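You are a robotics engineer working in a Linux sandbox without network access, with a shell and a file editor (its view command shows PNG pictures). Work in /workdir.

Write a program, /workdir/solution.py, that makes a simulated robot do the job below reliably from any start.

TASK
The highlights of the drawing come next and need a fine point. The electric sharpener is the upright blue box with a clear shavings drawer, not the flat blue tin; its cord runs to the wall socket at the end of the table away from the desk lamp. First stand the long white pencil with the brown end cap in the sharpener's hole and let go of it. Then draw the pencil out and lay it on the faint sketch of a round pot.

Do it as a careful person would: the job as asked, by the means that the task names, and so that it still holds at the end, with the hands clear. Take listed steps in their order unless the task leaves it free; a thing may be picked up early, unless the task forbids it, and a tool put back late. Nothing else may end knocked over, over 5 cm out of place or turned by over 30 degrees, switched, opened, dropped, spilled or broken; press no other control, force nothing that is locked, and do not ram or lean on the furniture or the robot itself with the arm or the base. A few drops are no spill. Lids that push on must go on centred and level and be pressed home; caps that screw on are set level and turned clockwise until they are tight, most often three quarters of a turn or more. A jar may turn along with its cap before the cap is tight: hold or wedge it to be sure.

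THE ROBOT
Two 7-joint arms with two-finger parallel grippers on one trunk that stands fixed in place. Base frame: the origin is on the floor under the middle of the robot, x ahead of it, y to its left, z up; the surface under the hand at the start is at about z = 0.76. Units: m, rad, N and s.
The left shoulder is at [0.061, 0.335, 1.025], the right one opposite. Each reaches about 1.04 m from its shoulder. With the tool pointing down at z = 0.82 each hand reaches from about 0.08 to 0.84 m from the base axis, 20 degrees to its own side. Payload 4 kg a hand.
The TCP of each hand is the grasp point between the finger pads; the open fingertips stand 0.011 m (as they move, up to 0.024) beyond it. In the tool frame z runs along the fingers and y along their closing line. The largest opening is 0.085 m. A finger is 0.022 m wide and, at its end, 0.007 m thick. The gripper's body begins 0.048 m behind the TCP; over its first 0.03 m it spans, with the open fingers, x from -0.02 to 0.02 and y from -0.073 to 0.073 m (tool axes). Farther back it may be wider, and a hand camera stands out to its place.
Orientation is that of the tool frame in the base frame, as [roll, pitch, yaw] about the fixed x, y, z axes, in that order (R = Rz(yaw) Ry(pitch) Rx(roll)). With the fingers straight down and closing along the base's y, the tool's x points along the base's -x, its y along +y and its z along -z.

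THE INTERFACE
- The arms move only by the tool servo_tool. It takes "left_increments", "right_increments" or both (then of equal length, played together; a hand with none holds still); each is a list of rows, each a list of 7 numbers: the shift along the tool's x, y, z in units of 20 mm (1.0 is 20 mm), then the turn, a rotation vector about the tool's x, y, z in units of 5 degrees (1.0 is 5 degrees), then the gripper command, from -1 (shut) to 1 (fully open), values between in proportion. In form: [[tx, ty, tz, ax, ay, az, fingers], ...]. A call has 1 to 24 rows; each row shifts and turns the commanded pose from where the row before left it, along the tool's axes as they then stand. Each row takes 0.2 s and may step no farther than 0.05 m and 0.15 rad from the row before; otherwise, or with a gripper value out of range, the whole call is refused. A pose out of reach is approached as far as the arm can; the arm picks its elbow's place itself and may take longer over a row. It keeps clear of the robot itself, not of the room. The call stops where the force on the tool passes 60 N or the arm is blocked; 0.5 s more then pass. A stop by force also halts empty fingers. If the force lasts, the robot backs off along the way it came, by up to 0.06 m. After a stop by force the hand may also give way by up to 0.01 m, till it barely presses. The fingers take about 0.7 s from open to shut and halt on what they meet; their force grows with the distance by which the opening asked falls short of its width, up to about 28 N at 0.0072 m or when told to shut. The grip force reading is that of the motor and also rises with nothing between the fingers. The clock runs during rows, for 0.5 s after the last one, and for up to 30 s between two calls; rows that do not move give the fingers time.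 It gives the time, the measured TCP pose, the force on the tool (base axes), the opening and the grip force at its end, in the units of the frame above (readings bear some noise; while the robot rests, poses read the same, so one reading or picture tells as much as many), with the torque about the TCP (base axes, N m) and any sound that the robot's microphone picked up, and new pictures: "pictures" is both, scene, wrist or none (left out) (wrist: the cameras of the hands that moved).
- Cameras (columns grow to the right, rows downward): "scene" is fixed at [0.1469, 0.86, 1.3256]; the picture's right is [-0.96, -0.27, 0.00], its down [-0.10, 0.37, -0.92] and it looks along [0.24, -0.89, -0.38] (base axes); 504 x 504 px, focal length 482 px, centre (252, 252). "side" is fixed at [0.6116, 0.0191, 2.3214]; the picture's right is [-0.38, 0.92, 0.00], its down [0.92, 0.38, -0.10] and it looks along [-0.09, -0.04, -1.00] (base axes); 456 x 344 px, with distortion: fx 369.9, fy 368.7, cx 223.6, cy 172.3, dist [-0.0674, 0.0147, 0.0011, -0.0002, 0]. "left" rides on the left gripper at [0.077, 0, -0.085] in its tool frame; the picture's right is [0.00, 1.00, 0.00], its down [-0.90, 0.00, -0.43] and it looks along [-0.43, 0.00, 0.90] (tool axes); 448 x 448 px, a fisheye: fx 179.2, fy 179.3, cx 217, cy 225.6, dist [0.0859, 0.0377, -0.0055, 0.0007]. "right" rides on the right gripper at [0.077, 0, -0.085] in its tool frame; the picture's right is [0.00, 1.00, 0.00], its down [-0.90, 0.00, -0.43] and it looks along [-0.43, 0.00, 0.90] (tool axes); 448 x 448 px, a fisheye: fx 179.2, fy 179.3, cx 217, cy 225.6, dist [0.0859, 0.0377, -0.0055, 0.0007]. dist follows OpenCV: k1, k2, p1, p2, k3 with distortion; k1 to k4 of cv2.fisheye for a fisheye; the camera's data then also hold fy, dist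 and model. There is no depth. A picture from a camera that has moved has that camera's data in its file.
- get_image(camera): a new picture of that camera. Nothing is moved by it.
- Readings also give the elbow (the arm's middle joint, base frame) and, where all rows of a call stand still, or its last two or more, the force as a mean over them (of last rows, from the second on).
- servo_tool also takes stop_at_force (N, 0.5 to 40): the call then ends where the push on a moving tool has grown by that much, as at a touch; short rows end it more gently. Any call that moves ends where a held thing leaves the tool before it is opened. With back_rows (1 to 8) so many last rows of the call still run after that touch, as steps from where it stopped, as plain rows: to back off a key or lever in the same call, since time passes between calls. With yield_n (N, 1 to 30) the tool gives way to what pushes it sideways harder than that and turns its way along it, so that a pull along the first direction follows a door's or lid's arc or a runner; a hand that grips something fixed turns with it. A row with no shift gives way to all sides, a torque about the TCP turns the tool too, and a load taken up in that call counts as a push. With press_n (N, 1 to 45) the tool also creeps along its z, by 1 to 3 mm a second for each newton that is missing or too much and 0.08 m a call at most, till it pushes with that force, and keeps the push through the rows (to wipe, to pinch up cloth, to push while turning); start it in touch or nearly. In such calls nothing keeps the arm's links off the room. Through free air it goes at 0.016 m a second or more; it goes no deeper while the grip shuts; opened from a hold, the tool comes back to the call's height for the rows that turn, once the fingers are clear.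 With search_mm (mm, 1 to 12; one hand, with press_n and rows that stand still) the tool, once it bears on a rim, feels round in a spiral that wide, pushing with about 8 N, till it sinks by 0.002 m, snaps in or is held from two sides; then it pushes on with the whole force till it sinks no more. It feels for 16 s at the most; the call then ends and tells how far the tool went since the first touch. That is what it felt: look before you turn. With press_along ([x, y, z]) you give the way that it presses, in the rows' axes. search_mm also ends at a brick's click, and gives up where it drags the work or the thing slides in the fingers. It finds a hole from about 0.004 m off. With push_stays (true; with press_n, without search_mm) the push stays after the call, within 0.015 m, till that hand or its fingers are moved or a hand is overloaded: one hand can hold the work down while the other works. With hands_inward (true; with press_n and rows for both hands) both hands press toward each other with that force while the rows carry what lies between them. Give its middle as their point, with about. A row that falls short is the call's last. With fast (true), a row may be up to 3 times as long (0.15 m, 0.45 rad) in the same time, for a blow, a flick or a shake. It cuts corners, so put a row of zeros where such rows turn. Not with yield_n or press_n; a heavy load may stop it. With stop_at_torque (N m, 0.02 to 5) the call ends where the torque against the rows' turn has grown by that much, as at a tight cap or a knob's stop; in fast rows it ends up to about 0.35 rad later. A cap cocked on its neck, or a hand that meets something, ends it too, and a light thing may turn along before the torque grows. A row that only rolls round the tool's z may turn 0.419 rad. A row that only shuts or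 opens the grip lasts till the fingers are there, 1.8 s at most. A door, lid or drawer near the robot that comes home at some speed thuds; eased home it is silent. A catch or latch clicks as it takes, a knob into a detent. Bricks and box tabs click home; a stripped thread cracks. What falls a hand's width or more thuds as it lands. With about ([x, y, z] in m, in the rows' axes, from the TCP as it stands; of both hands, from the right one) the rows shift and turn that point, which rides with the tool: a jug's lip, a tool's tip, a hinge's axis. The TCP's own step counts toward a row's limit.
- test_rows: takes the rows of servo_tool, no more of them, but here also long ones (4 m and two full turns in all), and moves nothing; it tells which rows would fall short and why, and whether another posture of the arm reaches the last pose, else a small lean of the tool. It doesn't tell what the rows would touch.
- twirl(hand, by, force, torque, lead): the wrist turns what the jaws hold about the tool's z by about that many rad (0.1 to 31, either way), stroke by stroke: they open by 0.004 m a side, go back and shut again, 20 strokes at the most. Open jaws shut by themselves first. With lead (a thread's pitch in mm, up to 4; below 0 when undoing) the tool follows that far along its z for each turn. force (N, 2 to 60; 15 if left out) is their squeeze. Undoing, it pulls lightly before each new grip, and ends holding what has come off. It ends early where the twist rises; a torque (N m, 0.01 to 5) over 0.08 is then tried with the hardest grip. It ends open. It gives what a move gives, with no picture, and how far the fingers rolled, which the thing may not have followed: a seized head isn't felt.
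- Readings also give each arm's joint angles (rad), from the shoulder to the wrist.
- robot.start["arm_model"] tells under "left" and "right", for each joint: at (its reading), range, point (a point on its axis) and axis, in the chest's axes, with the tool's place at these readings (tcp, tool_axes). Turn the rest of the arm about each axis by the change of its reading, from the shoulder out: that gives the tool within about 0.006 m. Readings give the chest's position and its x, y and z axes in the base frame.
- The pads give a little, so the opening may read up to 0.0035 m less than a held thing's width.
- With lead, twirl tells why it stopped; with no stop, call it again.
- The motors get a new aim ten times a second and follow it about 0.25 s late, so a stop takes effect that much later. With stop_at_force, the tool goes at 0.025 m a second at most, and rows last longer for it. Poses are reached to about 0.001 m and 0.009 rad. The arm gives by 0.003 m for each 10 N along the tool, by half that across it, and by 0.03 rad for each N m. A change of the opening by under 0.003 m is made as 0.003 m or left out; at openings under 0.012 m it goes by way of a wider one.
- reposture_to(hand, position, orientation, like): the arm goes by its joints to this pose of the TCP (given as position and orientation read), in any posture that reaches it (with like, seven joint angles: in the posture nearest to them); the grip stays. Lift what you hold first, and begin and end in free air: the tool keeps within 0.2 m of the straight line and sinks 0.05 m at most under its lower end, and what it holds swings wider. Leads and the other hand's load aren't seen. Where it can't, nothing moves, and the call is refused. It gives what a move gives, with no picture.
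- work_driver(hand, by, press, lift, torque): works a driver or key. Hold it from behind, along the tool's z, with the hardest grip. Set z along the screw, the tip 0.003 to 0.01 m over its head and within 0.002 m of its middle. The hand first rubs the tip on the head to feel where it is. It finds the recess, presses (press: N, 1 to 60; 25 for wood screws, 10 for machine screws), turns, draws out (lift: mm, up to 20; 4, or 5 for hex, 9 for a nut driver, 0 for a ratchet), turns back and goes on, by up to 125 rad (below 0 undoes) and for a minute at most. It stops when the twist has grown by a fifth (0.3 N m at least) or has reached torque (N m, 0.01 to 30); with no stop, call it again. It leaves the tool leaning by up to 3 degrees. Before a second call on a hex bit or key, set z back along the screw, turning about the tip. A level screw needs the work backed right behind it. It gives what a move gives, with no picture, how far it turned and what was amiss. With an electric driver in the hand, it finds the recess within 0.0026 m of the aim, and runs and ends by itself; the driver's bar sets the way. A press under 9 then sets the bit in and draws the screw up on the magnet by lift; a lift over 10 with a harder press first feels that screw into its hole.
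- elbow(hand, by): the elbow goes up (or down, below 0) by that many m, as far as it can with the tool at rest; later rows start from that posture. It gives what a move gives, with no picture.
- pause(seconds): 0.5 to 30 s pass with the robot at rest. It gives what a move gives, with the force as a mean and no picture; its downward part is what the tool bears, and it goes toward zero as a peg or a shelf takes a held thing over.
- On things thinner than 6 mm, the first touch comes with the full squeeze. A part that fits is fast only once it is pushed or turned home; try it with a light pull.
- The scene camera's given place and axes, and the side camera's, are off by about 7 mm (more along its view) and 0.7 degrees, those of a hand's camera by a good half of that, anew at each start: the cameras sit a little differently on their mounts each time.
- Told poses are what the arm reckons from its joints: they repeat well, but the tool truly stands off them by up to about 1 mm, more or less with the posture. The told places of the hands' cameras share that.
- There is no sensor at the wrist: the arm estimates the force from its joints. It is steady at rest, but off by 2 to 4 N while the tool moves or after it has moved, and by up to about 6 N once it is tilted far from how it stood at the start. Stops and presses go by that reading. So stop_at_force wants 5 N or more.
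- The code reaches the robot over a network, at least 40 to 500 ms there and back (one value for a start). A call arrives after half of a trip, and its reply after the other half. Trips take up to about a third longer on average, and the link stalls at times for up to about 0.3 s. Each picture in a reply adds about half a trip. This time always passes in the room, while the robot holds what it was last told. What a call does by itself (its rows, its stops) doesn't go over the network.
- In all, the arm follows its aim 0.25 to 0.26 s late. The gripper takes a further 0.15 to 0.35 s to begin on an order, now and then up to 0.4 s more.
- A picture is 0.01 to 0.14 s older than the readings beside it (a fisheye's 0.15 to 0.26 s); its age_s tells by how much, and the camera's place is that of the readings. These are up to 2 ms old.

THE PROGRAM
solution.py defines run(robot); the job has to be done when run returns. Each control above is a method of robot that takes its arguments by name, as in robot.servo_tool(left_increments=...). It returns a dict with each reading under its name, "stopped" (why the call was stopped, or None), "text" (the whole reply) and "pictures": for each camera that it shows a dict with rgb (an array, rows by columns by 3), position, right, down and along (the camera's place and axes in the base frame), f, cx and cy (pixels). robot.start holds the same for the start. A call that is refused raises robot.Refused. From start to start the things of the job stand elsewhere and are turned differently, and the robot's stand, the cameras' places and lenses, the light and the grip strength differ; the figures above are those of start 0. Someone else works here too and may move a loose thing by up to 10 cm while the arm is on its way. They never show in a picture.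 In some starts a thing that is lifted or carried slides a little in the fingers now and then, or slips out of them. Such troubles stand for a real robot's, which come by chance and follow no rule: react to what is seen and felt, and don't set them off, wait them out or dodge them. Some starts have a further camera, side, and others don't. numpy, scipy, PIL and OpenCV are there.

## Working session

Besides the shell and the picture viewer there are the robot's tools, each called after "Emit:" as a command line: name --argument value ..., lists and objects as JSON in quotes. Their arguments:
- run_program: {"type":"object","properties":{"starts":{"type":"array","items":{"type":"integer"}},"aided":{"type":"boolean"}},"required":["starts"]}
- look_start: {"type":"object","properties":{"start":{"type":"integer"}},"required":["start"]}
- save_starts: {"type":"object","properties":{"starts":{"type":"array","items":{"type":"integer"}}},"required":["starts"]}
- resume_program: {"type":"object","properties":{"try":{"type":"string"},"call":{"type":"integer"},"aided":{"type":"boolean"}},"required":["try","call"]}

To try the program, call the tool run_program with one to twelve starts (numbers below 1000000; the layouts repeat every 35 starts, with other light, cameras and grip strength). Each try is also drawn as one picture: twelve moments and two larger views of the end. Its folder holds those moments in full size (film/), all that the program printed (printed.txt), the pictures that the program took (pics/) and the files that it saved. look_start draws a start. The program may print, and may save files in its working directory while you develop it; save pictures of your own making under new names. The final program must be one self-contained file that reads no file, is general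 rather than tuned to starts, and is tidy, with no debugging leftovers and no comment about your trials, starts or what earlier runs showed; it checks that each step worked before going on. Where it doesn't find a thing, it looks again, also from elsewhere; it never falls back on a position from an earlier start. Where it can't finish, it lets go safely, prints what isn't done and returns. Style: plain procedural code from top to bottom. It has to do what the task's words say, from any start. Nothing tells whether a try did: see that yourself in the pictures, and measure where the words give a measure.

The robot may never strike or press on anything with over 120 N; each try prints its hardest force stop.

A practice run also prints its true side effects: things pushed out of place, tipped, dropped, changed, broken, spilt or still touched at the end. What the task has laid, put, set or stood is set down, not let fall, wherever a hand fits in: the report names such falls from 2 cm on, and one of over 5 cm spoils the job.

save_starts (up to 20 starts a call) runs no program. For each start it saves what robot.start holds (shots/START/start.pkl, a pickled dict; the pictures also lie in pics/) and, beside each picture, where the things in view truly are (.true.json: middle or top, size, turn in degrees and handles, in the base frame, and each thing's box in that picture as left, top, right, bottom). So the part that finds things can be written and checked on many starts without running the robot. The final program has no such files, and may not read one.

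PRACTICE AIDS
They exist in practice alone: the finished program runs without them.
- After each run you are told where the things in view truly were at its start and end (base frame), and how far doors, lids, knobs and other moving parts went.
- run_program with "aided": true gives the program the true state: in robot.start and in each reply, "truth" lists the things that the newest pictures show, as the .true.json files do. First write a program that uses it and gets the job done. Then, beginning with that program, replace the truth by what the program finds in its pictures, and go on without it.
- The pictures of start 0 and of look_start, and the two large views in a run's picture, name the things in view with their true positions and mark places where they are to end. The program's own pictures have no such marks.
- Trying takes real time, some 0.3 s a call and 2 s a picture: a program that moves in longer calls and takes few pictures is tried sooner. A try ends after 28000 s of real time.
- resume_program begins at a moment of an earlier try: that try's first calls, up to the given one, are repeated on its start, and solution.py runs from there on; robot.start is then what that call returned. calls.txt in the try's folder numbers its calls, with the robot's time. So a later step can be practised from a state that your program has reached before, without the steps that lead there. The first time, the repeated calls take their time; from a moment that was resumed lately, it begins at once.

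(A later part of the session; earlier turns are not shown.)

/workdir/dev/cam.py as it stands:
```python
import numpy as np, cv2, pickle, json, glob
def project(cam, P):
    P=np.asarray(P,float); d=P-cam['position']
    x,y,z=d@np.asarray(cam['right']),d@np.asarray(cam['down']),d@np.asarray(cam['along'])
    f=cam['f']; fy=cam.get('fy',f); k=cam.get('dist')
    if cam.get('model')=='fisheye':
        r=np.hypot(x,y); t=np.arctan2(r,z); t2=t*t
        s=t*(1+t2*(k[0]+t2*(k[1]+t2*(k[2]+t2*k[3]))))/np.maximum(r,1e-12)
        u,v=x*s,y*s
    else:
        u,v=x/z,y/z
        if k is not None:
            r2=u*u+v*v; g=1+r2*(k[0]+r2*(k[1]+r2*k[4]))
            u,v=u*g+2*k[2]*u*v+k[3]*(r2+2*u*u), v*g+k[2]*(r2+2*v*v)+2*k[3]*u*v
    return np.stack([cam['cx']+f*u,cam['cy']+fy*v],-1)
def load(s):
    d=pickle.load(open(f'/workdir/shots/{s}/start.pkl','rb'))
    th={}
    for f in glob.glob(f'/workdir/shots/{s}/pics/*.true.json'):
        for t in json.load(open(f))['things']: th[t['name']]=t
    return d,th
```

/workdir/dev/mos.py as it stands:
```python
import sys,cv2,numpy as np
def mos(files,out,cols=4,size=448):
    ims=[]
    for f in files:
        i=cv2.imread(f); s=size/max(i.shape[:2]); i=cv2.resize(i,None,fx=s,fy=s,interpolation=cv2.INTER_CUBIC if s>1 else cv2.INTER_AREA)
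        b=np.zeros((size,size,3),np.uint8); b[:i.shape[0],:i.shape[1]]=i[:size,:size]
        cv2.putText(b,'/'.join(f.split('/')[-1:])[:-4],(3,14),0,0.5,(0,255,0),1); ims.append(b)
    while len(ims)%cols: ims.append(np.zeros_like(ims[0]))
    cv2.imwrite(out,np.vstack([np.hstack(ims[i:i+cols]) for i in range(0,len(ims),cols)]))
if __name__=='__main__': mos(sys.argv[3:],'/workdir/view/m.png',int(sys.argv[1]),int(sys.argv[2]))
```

```bash
cd /workdir/dev; cat > f.py <<'E'
from cam import *
ims=[];names=[]
for s in range(20):
    d,th=load(s)
    for h in ['right','left']:
        c=d['pictures'][h]; ims.append(c['rgb']); names.append((s,h,c['f'],c['fy'],c['cx'],c['cy'],c['dist'][0]))
def dark(i): return cv2.GaussianBlur(np.clip(i[...,0].astype(np.float32),50,130),(0,0),0.8)
ref=dark(ims[0])
for n,i in zip(names,ims):
    g=dark(i); o=[]
    for (x0,x1,y0,y1) in [(105,155,248,300),(262,312,248,300),(150,260,335,365)]:
        r=cv2.matchTemplate(g[y0-25:y1+25,x0-25:x1+25],ref[y0:y1,x0:x1],cv2.TM_CCOEFF_NORMED); y,x=np.unravel_index(r.argmax(),r.shape); o.append((int(x-25),int(y-25)))
    print(n[:2],n[2:] if n[0]<2 else '',o,end=' | ' if n[1]=='right' else '\n')
E
python3 f.py
```

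```text
(0, 'right') (179.2, 179.3, 217.0, 225.6, np.float64(0.0859)) [(0, 0), (0, 0), (0, 0)] | (0, 'left') (179.2, 179.3, 217.0, 225.6, np.float64(0.0859)) [(11, -1), (13, -3), (24, 2)]
(1, 'right') (179.2, 179.3, 217.0, 225.6, np.float64(0.0859)) [(7, 6), (7, 2), (14, 11)] | (1, 'left') (179.2, 179.3, 217.0, 225.6, np.float64(0.0859)) [(13, 5), (8, 1), (20, -1)]
(2, 'right')  [(12, 9), (12, 6), (25, 13)] | (2, 'left')  [(10, 11), (18, 8), (25, 25)]
(3, 'right')  [(17, -4), (18, -6), (25, -1)] | (3, 'left')  [(11, -6), (7, -8), (20, -16)]
(4, 'right')  [(9, 1), (10, -1), (20, 7)] | (4, 'left')  [(12, 4), (13, 0), (25, 6)]
(5, 'right')  [(7, 3), (5, 2), (11, 3)] | (5, 'left')  [(13, 3), (13, 0), (25, 3)]
(6, 'right')  [(9, 0), (6, -3), (16, -3)] | (6, 'left')  [(7, 0), (2, -1), (11, -5)]
(7, 'right')  [(11, 2), (5, 1), (15, 1)] | (7, 'left')  [(11, -3), (8, -8), (21, -13)]
(8, 'right')  [(9, 1), (3, -3), (14, -4)] | (8, 'left')  [(14, -2), (9, -5), (22, -10)]
(9, 'right')  [(5, 3), (2, 3), (6, 5)] | (9, 'left')  [(11, 3), (4, 2), (15, -4)]
(10, 'right')  [(13, 5), (15, 2), (25, 10)] | (10, 'left')  [(12, 9), (10, 5), (22, 9)]
(11, 'right')  [(19, -1), (15, -5), (25, -8)] | (11, 'left')  [(4, 9), (6, 7), (12, 19)]
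(12, 'right')  [(8, -3), (6, -4), (14, -4)] | (12, 'left')  [(1, 2), (-4, 0), (-1, -1)]
(13, 'right')  [(5, -2), (0, -3), (4, -6)] | (13, 'left')  [(13, 5), (12, 2), (25, 8)]
(14, 'right')  [(14, 10), (12, 7), (25, 13)] | (14, 'left')  [(10, 5), (6, -1), (18, -2)]
(15, 'right')  [(10, 4), (4, 2), (14, -1)] | (15, 'left')  [(11, 5), (10, 0), (22, 4)]
(16, 'right')  [(12, 9), (0, 7), (14, 1)] | (16, 'left')  [(8, 4), (7, 0), (19, 3)]
(17, 'right')  [(7, 2), (10, 0), (17, 5)] | (17, 'left')  [(9, 8), (8, 3), (18, 8)]
(18, 'right')  [(8, -5), (10, -9), (21, -4)] | (18, 'left')  [(9, -4), (4, -7), (12, -13)]
(19, 'right')  [(15, -1), (12, -4), (25, -4)] | (19, 'left')  [(17, 0), (6, -4), (22, -14)]
```

```bash
cd /workdir; cat > dev/base.py <<'E'
import numpy as np, cv2, pickle
from scipy.spatial.transform import Rotation as Rot
from scipy.optimize import least_squares
np.set_printoptions(precision=4,suppress=True,linewidth=200)
S={'log':[]}
SH={'left':np.array([0.061,0.335,1.025]),'right':np.array([0.061,-0.335,1.025])}
UP=np.array([0,0,1.]); CAM=np.array([0.077,0,-0.085])
def wrap(a): return (a+np.pi)%(2*np.pi)-np.pi
def level(a): return np.array([np.cos(a),np.sin(a),0])
def bearing(hand,p): return np.arctan2(p[1]-SH[hand][1],p[0]-SH[hand][0])
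def pose(hand):
    r=S['r']; return np.array(r[hand+'_position']), Rot.from_euler('xyz',r[hand+'_orientation']).as_matrix()
def tool(heading,pitch):
    z=level(heading)*np.cos(pitch)-UP*np.sin(pitch); x=level(heading)*np.sin(pitch)+UP*np.cos(pitch)
    return np.column_stack([x,np.cross(z,x),z])
def rows_to(p0,R0,p1,R1,g,step,turn,spin=0):
    Z=lambda a:Rot.from_rotvec([0,0,a]).as_matrix()
    w=Rot.from_matrix(R0.T@R1@Z(-spin)).as_rotvec(); d=p1-p0
    n=max(1,int(np.ceil(max(np.linalg.norm(d)/step,(np.linalg.norm(w)+abs(spin))/turn))))
    Rs=[R0@Rot.from_rotvec(w*i/n).as_matrix()@Z(spin*i/n) for i in range(n+1)]
    return [[*map(float,a.T@d/n/0.02),*map(float,Rot.from_matrix(a.T@b).as_rotvec()/np.radians(5)),float(g)] for a,b in zip(Rs,Rs[1:])]
def note(tag,hand='right'):
    r=S['r']
    S['log'].append(' '.join(map(str,(tag,'t',r['time_s'],'p',r[hand+'_position'],'F',r[hand+'_ft_force'],'w',r[hand+'_width'],'q',r[hand+'_joint angles'],'stop',r['stopped']))))
    open('log.txt','w').write('\n'.join(S['log'])+'\n')
def say(*a):
    S['log'].append('## '+' '.join(map(str,a))); open('log.txt','w').write('\n'.join(S['log'])+'\n')
def heading_of(R): return np.arctan2(-R[0,1],R[1,1])+np.pi
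def move(robot,hand,p,R=None,g=None,step=0.04,turn=0.13,rest=0,**kw):
    p0,R0=pose(hand); p=np.array(p,float)
    if R is None: R=R0
    if g is None: g=S['g'+hand]
    S['g'+hand]=g
    dy=wrap(heading_of(R)-heading_of(R0)); spin=0
    if abs(dy)>1.0:
        q=S['r'][hand+'_joint angles']; j7=q[6]+q[4]*np.cos(q[5])
        db=wrap(bearing(hand,p)-bearing(hand,p0)); end=j7+dy-db
        spin=-(dy+wrap(end)-end)
    rows=rows_to(p0,R0,p,R,g,step,turn,spin)+[[0,0,0,0,0,0,float(g)]]*rest
    for i in range(0,len(rows),24):
        S['r']=robot.servo_tool(**{hand+'_increments':rows[i:i+24]},**kw)
        if S['r']['stopped']: break
    e=(pose(hand)[0]-p)*1000; ea=Rot.from_matrix(pose(hand)[1]@R.T).as_rotvec()*1000
    note('move %s err %s %s'%(hand,e.round(1),ea.round(0)),hand)
    return S['r']
def grip(robot,hand,g,n=1):
    S['g'+hand]=g
    S['r']=robot.servo_tool(**{hand+'_increments':[[0,0,0,0,0,0,g]]*n}); note('grip',hand)
def repost(robot,hand,p,R,like=None):
    kw={} if like is None else {'like':list(map(float,like))}
    try: S['r']=robot.reposture_to(hand=hand,position=list(map(float,p)),orientation=list(map(float,Rot.from_matrix(R).as_euler('xyz'))),**kw)
    except robot.Refused as e: say('REFUSED',e)
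    note('repost',hand)
def snap(robot,cam,name):
    r=robot.get_image(camera=cam); r['state']={k:v for k,v in S['r'].items() if k not in('pictures','truth','arm_model')}
    pickle.dump(r,open(name+'.pkl','wb'))
    cv2.imwrite(name+'.png',r['pictures'][cam]['rgb'][...,::-1])
    t=truth(r,'white charcoal pencil')
    if t:
        S['pen']=t; p,R=pose('right')
        say(name,t['centre'],t['yaw'],t['tilt'],t['foot_top_z'],'in tool',(R.T@(np.array(t['centre'])-p)*1000).round(1),(R.T@axis(t)).round(3))
    t=truth(r,'sharpener')
    if t: S['sh']=np.array(t['top'])
    t=truth(r,'pot sketch')
    if t: S['sk']=np.array(t['centre'])
    return r
def axis(t):
    a,b=np.radians([t['yaw'],t['tilt']]); dz=t['foot_top_z'][1]-t['foot_top_z'][0]
    return level(a)*abs(np.cos(b))-UP*np.sin(b) if dz>0.012 else level(a)
def gw(w): return w/0.085*2-1
def truth(r,name):
    for x in r.get('truth',[]):
        if x['name']==name: return x
def begin(robot):
    S['r']=robot.start; S['gleft']=1; S['gright']=1
E
cat > dev/e3.py <<'E'
def run(robot):
    begin(robot); st=robot.start; H=np.pi/2
    S['pen']=truth(st,'white charcoal pencil'); S['sh']=np.array(truth(st,'sharpener')['top']); S['sk']=np.array(truth(st,'pot sketch')['centre'])
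    repost(robot,'left',[0.50,0.42,1.05],tool(0,1.25),[-0.2,0.45,0,1.4,0,1.0,0]); snap(robot,'left','a_left')
    move(robot,'left',[0.35,0.5,1.05],tool(0,H))
    repost(robot,'right',[0.42,-0.1,1.05],tool(0,H),[0.5,0.35,0,1.4,0,1.4,-0.5]); snap(robot,'right','a_right')
    C=np.array([0.58,-0.17,1.04])
    for i,(h,p) in enumerate([(0.3,H),(0.3+1.5,H),(0.3-1.5,H),(0.3,0.8),(0.3,0.2)]):
        R=tool(h,p); move(robot,'right',C-R@CAM,R,rest=2); snap(robot,'right','b_cal%d'%i)
    sh=S['sh']; h=bearing('right',sh); f=level(h); l=level(h+H)
    move(robot,'right',sh+0.17*UP-0.16*f,tool(h,0.7),rest=2); snap(robot,'right','c_ring0')
    move(robot,'right',sh+0.14*UP-0.10*f,tool(h,0),rest=2); snap(robot,'right','c_ring1')
    move(robot,'right',sh+0.12*UP-0.03*f,tool(h,0),rest=2); snap(robot,'right','c_ring2')
    move(robot,'right',[0.6,-0.2,1.05],tool(0.2,H))
    for k in range(3):
        pen=S['pen']; a=np.radians(pen['yaw']); c=np.array(pen['centre'])
        gp=(c-0.028*level(a))*[1,1,0]; R=tool(a+np.pi,H)
        move(robot,'right',gp+0.98*UP,R,rest=2); snap(robot,'right','d_high%d'%k)
        move(robot,'right',gp+0.86*UP,R,rest=2); snap(robot,'right','d_mid%d'%k)
        move(robot,'right',gp+0.80*UP,R,g=gw(0.024),rest=2); snap(robot,'right','d_low%d'%k)
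        if np.linalg.norm(np.array(S['pen']['centre'])-c)<0.003: break
        say('PENCIL MOVED'); move(robot,'right',gp+0.9*UP,R,g=1)
    move(robot,'right',gp+0.789*UP,R)
    move(robot,'right',gp+0.778*UP,R,step=0.001,stop_at_force=5)
    grip(robot,'right',-1); snap(robot,'right','e_grip')
    move(robot,'right',gp+0.86*UP,R,step=0.02); snap(robot,'right','e_lift')
    move(robot,'right',[0.42,-0.1,0.9],tool(0.2,H)); snap(robot,'right','e_turned')
    move(robot,'right',[0.6,-0.2,0.98],tool(0.2,0.8),rest=2); snap(robot,'right','e_45')
    for k in range(3):
        sh=S['sh']; h=bearing('right',sh); f=level(h); l=level(h+H)
        move(robot,'right',sh+0.19*UP-0.16*f+0.07*l,tool(h,0.7),rest=2); snap(robot,'right','f_ring0')
        move(robot,'right',sh+0.175*UP-0.16*f+0.14*l,tool(h,0),rest=2); snap(robot,'right','f_ring1')
        move(robot,'right',sh+0.175*UP-0.16*f-0.14*l,tool(h,0),rest=2); snap(robot,'right','f_ring2')
        if np.linalg.norm(S['sh']-sh)<0.003: break
        say('SHARPENER MOVED')
    if S['r']['right_width']<0.004: print('LOST before'); return
    R=tool(h,0); b=sh-0.020*f
    move(robot,'right',b+0.175*UP,R,rest=2); snap(robot,'right','g_over')
    p,R1=pose('right'); tip=R1.T@(np.array(S['pen']['centre'])+0.081*axis(S['pen'])-p); say('tip',tip)
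    if np.linalg.norm(tip-[-0.109,0,0.020])>0.004: print('SLID',tip)
    else: tip=np.array([-0.109,0,0.020])
    b=sh-R@tip
    for dz in [0.045,0.043,0.040,0.037,0.034,0.030,0.02]:
        move(robot,'right',b+dz*UP,R,step=0.002)
        if dz==0.043: snap(robot,'right','g_close')
    move(robot,'right',b+0.004*UP,R,step=0.003,stop_at_force=6)
    move(robot,'right',b-0.005*UP,R,step=0.001,stop_at_force=5); snap(robot,'right','h_in')
    pin=pose('right')[0]
    grip(robot,'right',1); snap(robot,'right','h_open')
    move(robot,'right',pin-0.05*f,R,rest=2); snap(robot,'right','i_back')
    for i,dh in enumerate([0.5,-0.5,0]):
        R=tool(h+dh,0.5); move(robot,'right',sh+0.125*UP-0.045*R[:,2],R,rest=2); snap(robot,'right','i_stand%d'%i)
    u=axis(S['pen']); c=np.array(S['pen']['centre']); 
    if u[2]>-0.9: print('NOT STANDING',S['pen']); return
    u=(np.array([*sh[:2],0.852])-c); u/=np.linalg.norm(u)
    fz=f-u*(f@u); fz/=np.linalg.norm(fz); P=np.radians(30)
    z=fz*np.cos(P)+u*np.sin(P); x=-u*np.cos(P)+fz*np.sin(P); R=np.column_stack([x,np.cross(z,x),z])
    gp=c-0.044*u-0.0195*z
    move(robot,'right',gp-0.03*z,R,g=gw(0.03)); move(robot,'right',gp,R,step=0.01); snap(robot,'right','j_around')
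    grip(robot,'right',-1); snap(robot,'right','j_grip')
    move(robot,'right',gp-0.07*u,R,step=0.005); snap(robot,'right','j_out')
    move(robot,'right',[0.6,-0.15,1.02],tool(0.3,1.2)); snap(robot,'right','k_mid')
    sk=S['sk']; a=bearing('right',sk)-0.3
    R=tool(a+np.pi,H+P)
    move(robot,'right',[0.5,0.0,0.95],tool(a+np.pi,H)); snap(robot,'right','k_turned')
    gp=sk-0.044*level(a)-0.0195*R[:,2]
    move(robot,'right',gp+0.10*UP,R,rest=2); snap(robot,'right','k_over'); snap(robot,'left','k_left')
    move(robot,'right',gp+0.02*UP,R); snap(robot,'right','k_low')
    move(robot,'right',gp-0.0*UP,R,step=0.001,stop_at_force=5); snap(robot,'right','l_down')
    move(robot,'right',pose('right')[0]+0.001*UP,R)
    grip(robot,'right',gw(0.025)); snap(robot,'right','l_open')
    move(robot,'right',pose('right')[0]+0.08*UP-0.03*level(a),R,rest=2); snap(robot,'right','m_end'); snap(robot,'left','m_left')
E
cat dev/base.py dev/e3.py > solution.py
```

```text
(no output)
```

Emit:
run_program --starts '[1,4,19]' --aided true

```text
start 1: the program ran to its end; ended at 151 s after 93 calls; force stops 0; side effects: none; picture: runs/005_start1/film.png
truly, at the start (base frame, m): white charcoal pencil middle [0.35, 0.098, 0.764], turned -90.0 degrees; sharpener top [0.903, -0.174, 0.825], turned 145.0 degrees; pot sketch middle [0.702, 0.299, 0.76], its own corners [[0.559, 0.411, 0.76], [0.549, 0.201, 0.76], [0.846, 0.188, 0.76], [0.855, 0.397, 0.76]], 100% lying open; sandpaper block middle [0.57, -0.12, 0.764], turned -70.0 degrees; paper blending stump middle [0.34, 0.45, 0.766], turned -90.0 degrees; vinyl eraser middle [0.66, -0.03, 0.766], turned 15.0 degrees; medium charcoal pencil middle [0.42, 0.45, 0.763], turned -90.0 degrees; sponge middle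 [0.555, -0.36, 0.776]; small blending brush middle [0.69, -0.2, 0.764], turned -13.0 degrees; thin paper stump middle [0.68, -0.245, 0.764], turned 5.0 degrees; soft charcoal pencil middle [0.617, 0.125, 0.763], turned -170.0 degrees; hard charcoal pencil middle [0.69, -0.285, 0.763], turned -4.0 degrees
truly, at the end (base frame, m): white charcoal pencil middle [0.702, 0.298, 0.764], turned 28.0 degrees; sharpener top [0.903, -0.174, 0.825], turned 145.0 degrees; pot sketch middle [0.704, 0.3, 0.76], its own corners [[0.56, 0.411, 0.76], [0.551, 0.202, 0.76], [0.847, 0.188, 0.76], [0.857, 0.398, 0.76]], 100% lying open; soft charcoal pencil middle [0.617, 0.125, 0.763], turned -170.0 degrees; soft charcoal pencil middle [0.707, 0.152, 0.763], turned -163.0 degrees; medium charcoal pencil middle [0.65, 0.114, 0.763], turned -168.0 degrees; medium charcoal pencil middle [0.7, 0.133, 0.763], turned -168.0 degrees; soft charcoal pencil middle [0.723, 0.146, 0.763], turned -168.0 degrees; medium charcoal pencil middle [0.718, 0.121, 0.763], turned 12.0 degrees; soft charcoal pencil middle [0.692, 0.096, 0.763], turned -170.0 degrees; large blending brush middle [0.779, 0.105, 0.764], turned 48.0 degrees; paper blending stump middle [0.34, 0.45, 0.766], turned -90.0 degrees; medium charcoal pencil middle [0.42, 0.45, 0.763], turned -90.0 degrees; vinyl eraser middle [0.66, -0.03, 0.766], turned 15.0 degrees; powder dish middle [0.95, 0.28, 0.773], turned -90.0 degrees; pair of compasses middle [0.815, -0.025, 0.764], turned -90.0 degrees
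truly, parts that move: electric eraser button slides from 0 (shut) to 2 (open) mm: -0 at the start, -0 to -0 on the way, -0 at the end; compass leg turns from 0 (shut) to 45 (open) degrees: 0 at the start, 0 to 0 on the way, 0 at the end; dial turns from 0 (shut) to 355 (open) degrees: 0 at the start, 0 to 0 on the way, 0 at the end

start 4: the program ran to its end; ended at 128 s after 93 calls; force stops 0; side effects: none; picture: runs/005_start4/film.png
truly, at the start (base frame, m): white charcoal pencil middle [0.412, -0.242, 0.764], turned 123.0 degrees; sharpener top [0.998, -0.437, 0.825], turned 177.0 degrees; pot sketch middle [0.652, 0.199, 0.76], its own corners [[0.509, 0.311, 0.76], [0.499, 0.101, 0.76], [0.796, 0.088, 0.76], [0.805, 0.297, 0.76]], 100% lying open; sponge middle [0.505, -0.46, 0.776]; electric eraser middle [0.637, -0.44, 0.769], turned 0.0 degrees; hard charcoal pencil middle [0.64, -0.385, 0.763], turned -4.0 degrees; thin paper stump middle [0.63, -0.345, 0.764], turned 5.0 degrees; sandpaper block middle [0.52, -0.22, 0.764], turned -70.0 degrees; small blending brush middle [0.64, -0.3, 0.764], turned -13.0 degrees; pencil pot middle [0.74, -0.46, 0.81], turned -90.0 degrees; soft charcoal pencil middle [0.567, 0.025, 0.763], turned -170.0 degrees; medium charcoal pencil middle [0.6, 0.014, 0.763], turned -168.0 degrees; soft charcoal pencil middle [0.642, -0.004, 0.763], turned -170.0 degrees; medium charcoal pencil middle [0.65, 0.033, 0.763], turned -168.0 degrees; soft charcoal pencil middle [0.657, 0.052, 0.763], turned -163.0 degrees; medium charcoal pencil middle [0.668, 0.021, 0.763], turned 12.0 degrees
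truly, at the end (base frame, m): white charcoal pencil middle [0.652, 0.198, 0.764], turned 25.0 degrees; sharpener top [0.998, -0.437, 0.825], turned 177.0 degrees; pot sketch middle [0.652, 0.199, 0.76], its own corners [[0.509, 0.311, 0.76], [0.499, 0.101, 0.76], [0.796, 0.088, 0.76], [0.805, 0.297, 0.76]], 100% lying open; soft charcoal pencil middle [0.567, 0.025, 0.763], turned -170.0 degrees; soft charcoal pencil middle [0.657, 0.052, 0.763], turned -163.0 degrees; medium charcoal pencil middle [0.6, 0.014, 0.763], turned -168.0 degrees; medium charcoal pencil middle [0.65, 0.033, 0.763], turned -168.0 degrees; soft charcoal pencil middle [0.673, 0.046, 0.763], turned -168.0 degrees; medium charcoal pencil middle [0.668, 0.021, 0.763], turned 12.0 degrees; soft charcoal pencil middle [0.642, -0.004, 0.763], turned -170.0 degrees; large blending brush middle [0.729, 0.005, 0.764], turned 48.0 degrees; medium charcoal pencil middle [0.37, 0.35, 0.763], turned -90.0 degrees; vinyl eraser middle [0.61, -0.13, 0.766], turned 15.0 degrees; paper blending stump middle [0.29, 0.35, 0.766], turned -90.0 degrees; powder dish middle [0.9, 0.18, 0.773], turned -90.0 degrees; pair of compasses middle [0.765, -0.125, 0.764], turned -90.0 degrees
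truly, parts that move: electric eraser button slides from 0 (shut) to 2 (open) mm: -0 at the start, -0 to -0 on the way, -0 at the end; compass leg turns from 0 (shut) to 45 (open) degrees: 0 at the start, 0 to 0 on the way, 0 at the end; dial turns from 0 (shut) to 355 (open) degrees: 0 at the start, 0 to 0 on the way, 0 at the end; drawing board clip turns from 0 (shut) to 32 (open) degrees: -0 at the start, -0 to -0 on the way, -0 at the end; pastel box lid turns from 0 (shut) to 105 (open) degrees: -0 at the start, -0 to -0 on the way, -0 at the end

start 19: the program ran to its end; ended at 150 s after 93 calls; force stops 0; side effects: none; picture: runs/005_start19/film.png
truly, at the start (base frame, m): white charcoal pencil middle [0.246, -0.13, 0.764], turned 150.0 degrees; sharpener top [0.858, -0.422, 0.825], turned 171.0 degrees; pot sketch middle [0.652, 0.249, 0.76], its own corners [[0.509, 0.361, 0.76], [0.499, 0.151, 0.76], [0.796, 0.138, 0.76], [0.805, 0.347, 0.76]], 100% lying open; soft charcoal pencil middle [0.567, 0.075, 0.763], turned -170.0 degrees; medium charcoal pencil middle [0.6, 0.064, 0.763], turned -168.0 degrees; medium charcoal pencil middle [0.65, 0.083, 0.763], turned -168.0 degrees; soft charcoal pencil middle [0.642, 0.046, 0.763], turned -170.0 degrees; soft charcoal pencil middle [0.657, 0.102, 0.763], turned -163.0 degrees; medium charcoal pencil middle [0.668, 0.071, 0.763], turned 12.0 degrees; soft charcoal pencil middle [0.673, 0.096, 0.763], turned -168.0 degrees; vinyl eraser middle [0.61, -0.08, 0.766], turned 15.0 degrees; medium charcoal pencil middle [0.37, 0.4, 0.763], turned -90.0 degrees; sponge middle [0.505, -0.41, 0.776]; large blending brush middle [0.729, 0.055, 0.764], turned 48.0 degrees; sandpaper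 block middle [0.52, -0.17, 0.764], turned -70.0 degrees; paper blending stump middle [0.29, 0.4, 0.766], turned -90.0 degrees
truly, at the end (base frame, m): white charcoal pencil middle [0.653, 0.249, 0.764], turned 27.0 degrees; sharpener top [0.858, -0.422, 0.825], turned 171.0 degrees; pot sketch middle [0.652, 0.249, 0.76], its own corners [[0.509, 0.361, 0.76], [0.499, 0.151, 0.76], [0.796, 0.138, 0.76], [0.805, 0.347, 0.76]], 100% lying open; soft charcoal pencil middle [0.567, 0.075, 0.763], turned -170.0 degrees; soft charcoal pencil middle [0.657, 0.102, 0.763], turned -163.0 degrees; medium charcoal pencil middle [0.6, 0.064, 0.763], turned -168.0 degrees; medium charcoal pencil middle [0.65, 0.083, 0.763], turned -168.0 degrees; soft charcoal pencil middle [0.673, 0.096, 0.763], turned -168.0 degrees; medium charcoal pencil middle [0.668, 0.071, 0.763], turned 12.0 degrees; soft charcoal pencil middle [0.642, 0.046, 0.763], turned -170.0 degrees; large blending brush middle [0.729, 0.055, 0.764], turned 48.0 degrees; medium charcoal pencil middle [0.37, 0.4, 0.763], turned -90.0 degrees; paper blending stump middle [0.29, 0.4, 0.766], turned -90.0 degrees; vinyl eraser middle [0.61, -0.08, 0.766], turned 15.0 degrees; powder dish middle [0.9, 0.23, 0.773], turned -90.0 degrees; pair of compasses middle [0.765, -0.075, 0.764], turned -90.0 degrees
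truly, parts that move: electric eraser button slides from 0 (shut) to 2 (open) mm: -0 at the start, -0 to -0 on the way, -0 at the end; compass leg turns from 0 (shut) to 45 (open) degrees: 0 at the start, 0 to 0 on the way, 0 at the end; drawing board clip turns from 0 (shut) to 32 (open) degrees: -0 at the start, -0 to -0 on the way, -0 at the end
```

```bash
cd /workdir; grep -h '^##\|REFUSED' runs/005_start4/log.txt | sed -n '13,60p' | cut -c1-130; echo; grep -v '^##' runs/005_start4/log.txt | sed 's/ p \[[^]]*\]//; s/move right //' | cut -c1-170 | sed -n '1,2p;12,60p'; cd runs/005_start4;  python3 ../../dev/mos.py 5 380 a_left.png a_right.png b_cal1.png b_cal3.png c_ring0.png c_ring1.png c_ring2.png f_ring0.png f_ring1.png f_ring2.png g_close.png i_back.png i_stand0.png i_stand1.png j_out.png k_over.png l_down.png m_end.png m_left.png e_turned.png
```

```text
## d_low0 [0.412, -0.242, 0.764] 123.0 0 [0.76, 0.767] in tool [-28.2  -0.1  36. ] [-1.     0.002 -0.   ]
## e_grip [0.412, -0.242, 0.764] 123.0 0 [0.76, 0.767] in tool [-27.8  -0.3  20. ] [-1.  0. -0.]
## e_lift [0.413, -0.242, 0.839] 123.0 0 [0.836, 0.843] in tool [-27.6   0.   21.2] [-1.     0.    -0.002]
## e_turned [0.392, -0.105, 0.878] -169.0 0 [0.875, 0.882] in tool [-28.6   0.4  20.7] [-1.    -0.007 -0.   ]
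## e_45 [0.595, -0.202, 0.946] -169.0 44 [0.887, 1.005] in tool [-27.8   0.5  20.6] [-1.    -0.005 -0.003]
## f_ring0 [0.844, -0.35, 0.98] 174.0 50 [0.916, 1.044] in tool [-28.   -0.3  20.3] [-1.     0.     0.002]
## f_ring1 [0.874, -0.282, 0.972] -150.0 90 [0.891, 1.053] in tool [-27.8  -0.4  20.2] [-1.    -0.002  0.004]
## f_ring2 [0.844, -0.561, 0.972] 46.0 90 [0.891, 1.053] in tool [-27.9   0.3  20.7] [-1.     0.002 -0.001]
## g_over [0.998, -0.436, 0.972] -120.0 90 [0.891, 1.053] in tool [-28.1  -0.2  20.3] [-1.  0. -0.]
## tip [-0.1091 -0.0002  0.0203]
## g_close [0.999, -0.436, 0.95] -122.0 90 [0.869, 1.031] in tool [-27.9  -0.2  20.7] [-1. -0.  0.]
## h_in [0.999, -0.437, 0.906] -152.0 90 [0.825, 0.987] in tool [-28.4   0.4  20.4] [-1.    -0.001 -0.002]
## h_open [1.004, -0.433, 0.906] -144.0 85 [0.824, 0.987] in tool [-28.4  -4.1  25.3] [-0.996  0.058 -0.066]
## i_back [1.004, -0.433, 0.906] -144.0 85 [0.824, 0.987] in tool [-23.4  -5.   74.9] [-0.996  0.059 -0.064]
## i_stand0 [1.004, -0.433, 0.906] -144.0 85 [0.824, 0.987] in tool [-36.   -0.9  71.9] [-0.916  0.021  0.401]
## i_stand1 [1.004, -0.433, 0.906] -144.0 85 [0.824, 0.987] in tool [-32.9  -7.   68.9] [-0.863  0.06   0.501]
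## i_stand2 [1.004, -0.433, 0.906] -144.0 85 [0.824, 0.987] in tool [-35.9  -4.2  71.1] [-0.904  0.062  0.424]
## j_around [1.004, -0.433, 0.906] -144.0 85 [0.824, 0.987] in tool [-37.5   0.4  40.7] [-0.848 -0.023  0.529]
## j_grip [1.004, -0.433, 0.906] -145.0 85 [0.824, 0.987] in tool [-37.5   0.4  40.8] [-0.849 -0.024  0.528]
## j_out [1.011, -0.428, 0.977] -145.0 84 [0.896, 1.058] in tool [-37.7   0.2  40.7] [-0.854 -0.019  0.52 ]
## k_mid [0.581, -0.155, 0.967] -163.0 51 [0.902, 1.033] in tool [-37.5  -0.   41.5] [-0.868 -0.002  0.497]
## k_turned [0.535, 0.016, 0.909] 25.0 30 [0.865, 0.953] in tool [-37.8  -0.5  41.1] [-0.865 -0.002  0.502]
## k_over [0.651, 0.199, 0.86] 25.0 1 [0.856, 0.864] in tool [-37.9  -0.3  41.1] [-0.866 -0.     0.5  ]
## k_left [0.651, 0.199, 0.86] 25.0 1 [0.856, 0.864] in tool [-37.9  -0.3  41.1] [-0.866 -0.     0.5  ]
## k_low [0.652, 0.198, 0.779] 25.0 1 [0.776, 0.783] in tool [-37.5   0.   41.2] [-0.867  0.001  0.499]
## l_down [0.652, 0.198, 0.771] 25.0 1 [0.767, 0.774] in tool [-37.9  -0.   40.9] [-0.866 -0.     0.5  ]
## l_open [0.652, 0.198, 0.764] 25.0 0 [0.76, 0.767] in tool [-33.9   0.   47.6] [-0.866 -0.     0.5  ]
## m_end [0.652, 0.198, 0.764] 25.0 0 [0.76, 0.767] in tool [-20.5   0.2 132.3] [-0.868  0.007  0.497]
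## m_left [0.652, 0.198, 0.764] 25.0 0 [0.76, 0.767] in tool [-20.5   0.2 132.3] [-0.868  0.007  0.497]

repost t 7.3 F [0.2, -1.1, 1.8] w 0.0853 q [-0.525, 0.145, -0.305, 1.751, -0.035, 0.939, 0.246] stop None
move left err [ 0.7 -0.2  0. ] [-1. -2. -0.] t 9.7 F [1.9, -2.5, 0.1] w 0.0853 q [-0.689, 0.086, -0.169, 1.759, 0.014, 1.295, 0.518] stop None
err [-0.7 -1.4  0.6] [-6. -5.  1.] t 45.3 F [2.1, 0.1, -2.1] w 0.0853 q [0.162, 0.613, -0.155, 0.997, 0.096, 1.536, -0.093] stop None
err [-0.1 -0.4  0.7] [4. 5. 7.] t 48.2 F [1.1, -0.1, -1.1] w 0.0853 q [0.227, 0.225, 0.075, 1.824, -0.024, 1.098, -1.131] stop None
err [-0.6  0.5 -0.2] [ 3.  4. -1.] t 50.1 F [0.0, -0.4, -0.3] w 0.0853 q [0.22, 0.415, 0.068, 2.026, -0.051, 0.705, -1.115] stop None
err [-0.  -0.2  0. ] [ 0. -0. -2.] t 51.6 F [1.4, -1.8, 0.2] w 0.0235 q [0.215, 0.548, 0.061, 2.086, -0.065, 0.511, -1.103] stop None
err [ 0.9 -0.1 -0.1] [ 0. -0. -2.] t 52.5 F [1.2, -0.1, -0.1] w 0.0235 q [0.213, 0.576, 0.059, 2.089, -0.068, 0.478, -1.1] stop None
err [-0.4  0.3  5.7] [ 0. -0. -2.] t 54.7 F [1.4, -0.8, -0.1] w 0.0235 q [0.215, 0.586, 0.058, 2.096, -0.07, 0.461, -1.1] stop stopped in row 8 (right hand): the force on
grip t 56.0 F [1.3, -0.5, -0.4] w 0.0068 q [0.213, 0.585, 0.058, 2.096, -0.07, 0.463, -1.098] stop None
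err [0.8 0.4 0.3] [-1. -2. -0.] t 57.5 F [0.5, 0.0, -3.4] w 0.0068 q [0.236, 0.415, 0.084, 2.025, -0.051, 0.703, -1.115] stop None
err [-0.1  1.1 -1.3] [-4. -1. -1.] t 60.2 F [2.1, -0.9, -1.5] w 0.0068 q [0.398, 0.464, -0.243, 1.787, 0.141, 0.908, -0.504] stop None
err [ 0.4 -0.5  0.2] [3. 0. 2.] t 62.5 F [0.4, 0.8, -2.6] w 0.0068 q [0.33, 0.29, 0.099, 2.08, 0.464, 0.002, -0.51] stop None
err [-0.  -0.5 -0.5] [ 1. -0.  5.] t 65.2 F [0.5, 1.2, -2.2] w 0.0068 q [-0.016, 0.689, -0.037, 1.326, 0.391, 0.276, -0.436] stop None
err [-0.1  0.4 -0.1] [-2.  4. -4.] t 67.7 F [1.6, 1.0, -3.4] w 0.0068 q [0.668, 1.103, 0.845, 1.712, -0.297, -0.869, -0.559] stop None
err [-0.4  0.5 -0.1] [ 2. -1. -3.] t 70.4 F [2.2, 2.3, -3.7] w 0.0068 q [0.11, 1.124, 0.876, 1.705, 0.194, -1.25, -0.848] stop None
err [-0.3  0.7  0.1] [ 0. -0.  3.] t 72.5 F [1.9, 1.1, -4.8] w 0.0068 q [0.253, 1.25, 0.845, 1.196, -0.016, -0.717, -0.777] stop None
err [ 0.1 -0.8 -0.1] [-0.  0.  1.] t 75.3 F [3.2, 0.2, -4.5] w 0.0068 q [0.248, 1.286, 0.84, 1.187, -0.049, -0.738, -0.757] stop None
err [0.3 0.8 0.9] [-0.  0.  1.] t 76.3 F [3.5, -0.5, -5.5] w 0.0068 q [0.25, 1.288, 0.84, 1.187, -0.054, -0.738, -0.754] stop None
err [-0.1 -1.2 -0.4] [ 0. -0.  2.] t 77.4 F [3.0, 1.2, -3.8] w 0.0068 q [0.246, 1.295, 0.838, 1.187, -0.059, -0.744, -0.752] stop None
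err [0.2 1.1 0.1] [-0.  0. -7.] t 78.4 F [3.1, 0.8, -3.1] w 0.0068 q [0.255, 1.302, 0.841, 1.185, -0.082, -0.735, -0.74] stop None
err [-0.2 -1.  -0.3] [ 0. -0.  2.] t 79.3 F [2.7, 2.0, -3.9] w 0.0068 q [0.246, 1.306, 0.836, 1.183, -0.07, -0.75, -0.747] stop None
err [-0.   0.7  0.1] [ 0. -0.  2.] t 80.3 F [2.0, 1.3, -3.2] w 0.0068 q [0.248, 1.312, 0.834, 1.182, -0.079, -0.75, -0.742] stop None
err [ 0.4 -0.4  0.2] [ 0. -0.  2.] t 82.1 F [1.9, 1.2, -1.8] w 0.0068 q [0.243, 1.33, 0.831, 1.173, -0.094, -0.759, -0.733] stop None
err [-0.5  0.1 -0.7] [ 0. -0.  2.] t 83.8 F [2.3, 1.5, -1.8] w 0.0068 q [0.241, 1.36, 0.826, 1.168, -0.12, -0.775, -0.717] stop None
err [0.6 0.5 5.4] [-1. -2. -4.] t 86.2 F [1.3, 1.3, 1.3] w 0.0068 q [0.251, 1.377, 0.846, 1.157, -0.15, -0.768, -0.721] stop None
grip t 88.7 F [1.5, 1.5, -3.0] w 0.0853 q [0.251, 1.375, 0.845, 1.161, -0.15, -0.768, -0.719] stop None
err [ 0. -1. -5.] [1. 0. 0.] t 90.2 F [5.0, 1.4, -4.2] w 0.0853 q [0.304, 1.325, 0.831, 1.391, -0.133, -0.93, -0.723] stop None
err [0.4 0.6 0.3] [ 2. -2.  1.] t 92.6 F [1.7, 2.1, -5.1] w 0.0853 q [-0.059, 1.276, 1.107, 0.696, 1.075, -1.103, -1.78] stop None
err [-0.9 -8.3 -0.6] [ 21.  69. 204.] t 96.3 F [1.5, 1.4, -2.2] w 0.0853 q [0.396, 1.349, 1.52, 0.845, 1.717, -0.681, -3.061] stop None
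err [0.1 0.3 0.1] [ 3.  2. -3.] t 98.3 F [-0.6, 1.4, -2.9] w 0.0847 q [0.351, 1.332, 1.471, 1.066, 1.051, -0.782, -2.218] stop None
err [0.1 0.2 0.6] [-1.  1.  6.] t 99.9 F [0.9, 1.0, -2.8] w 0.0299 q [0.302, 1.323, 1.536, 0.838, 1.363, -0.845, -2.519] stop None
err [ 0.2  0.2 -1. ] [ 3. -4. -5.] t 101.3 F [0.2, -0.1, -0.7] w 0.0299 q [0.232, 1.368, 1.539, 0.686, 1.396, -0.805, -2.637] stop None
grip t 102.7 F [0.7, -0.1, -0.4] w 0.0071 q [0.232, 1.368, 1.538, 0.688, 1.395, -0.803, -2.635] stop None
err [-0.2  0.1  0.8] [-2.  1.  4.] t 106.6 F [-0.3, -0.8, -2.0] w 0.0071 q [0.143, 1.288, 1.595, 0.447, 1.515, -0.901, -2.845] stop None
err [ 0.   1.  -0.8] [-5. -1. -6.] t 109.9 F [2.2, -0.9, -2.0] w 0.0071 q [1.114, 0.976, 1.775, 1.546, 1.901, -1.501, -2.309] stop None
err [0.6 0.2 0. ] [ 8.  1. -0.] t 117.1 F [1.2, -2.5, -1.6] w 0.0071 q [1.182, 0.853, 1.157, 1.285, 2.367, -1.466, 0.337] stop None
err [-0.8  0.3 -0.3] [-1. -1.  2.] t 119.4 F [-0.1, 0.1, -2.8] w 0.0071 q [1.307, 1.091, 1.126, 1.229, 2.065, -0.852, 0.236] stop None
err [ 0.6 -0.8 -0.9] [-2.  1.  1.] t 120.8 F [-0.1, 0.9, -1.1] w 0.0071 q [1.285, 1.183, 1.028, 1.276, 1.97, -0.71, 0.311] stop None
err [ 0.4 -0.9 10.5] [-1. -1.  2.] t 124.4 F [-0.8, 0.9, -0.1] w 0.0071 q [1.283, 1.194, 1.016, 1.279, 1.96, -0.693, 0.321] stop stopped in row 14 (right hand): the force
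err [ 0.1 -0.1 -0.3] [-1. -1.  2.] t 125.3 F [-0.4, 1.2, -1.3] w 0.0071 q [1.283, 1.192, 1.018, 1.281, 1.962, -0.695, 0.321] stop None
grip t 126.4 F [-0.3, 1.2, -1.2] w 0.0252 q [1.283, 1.192, 1.018, 1.281, 1.962, -0.695, 0.321] stop None
err [-0.5  0.2  0.4] [-2.  3. -5.] t 128.1 F [0.0, 2.1, -1.5] w 0.0252 q [1.365, 1.051, 1.101, 1.358, 2.065, -0.782, 0.276] stop None
```

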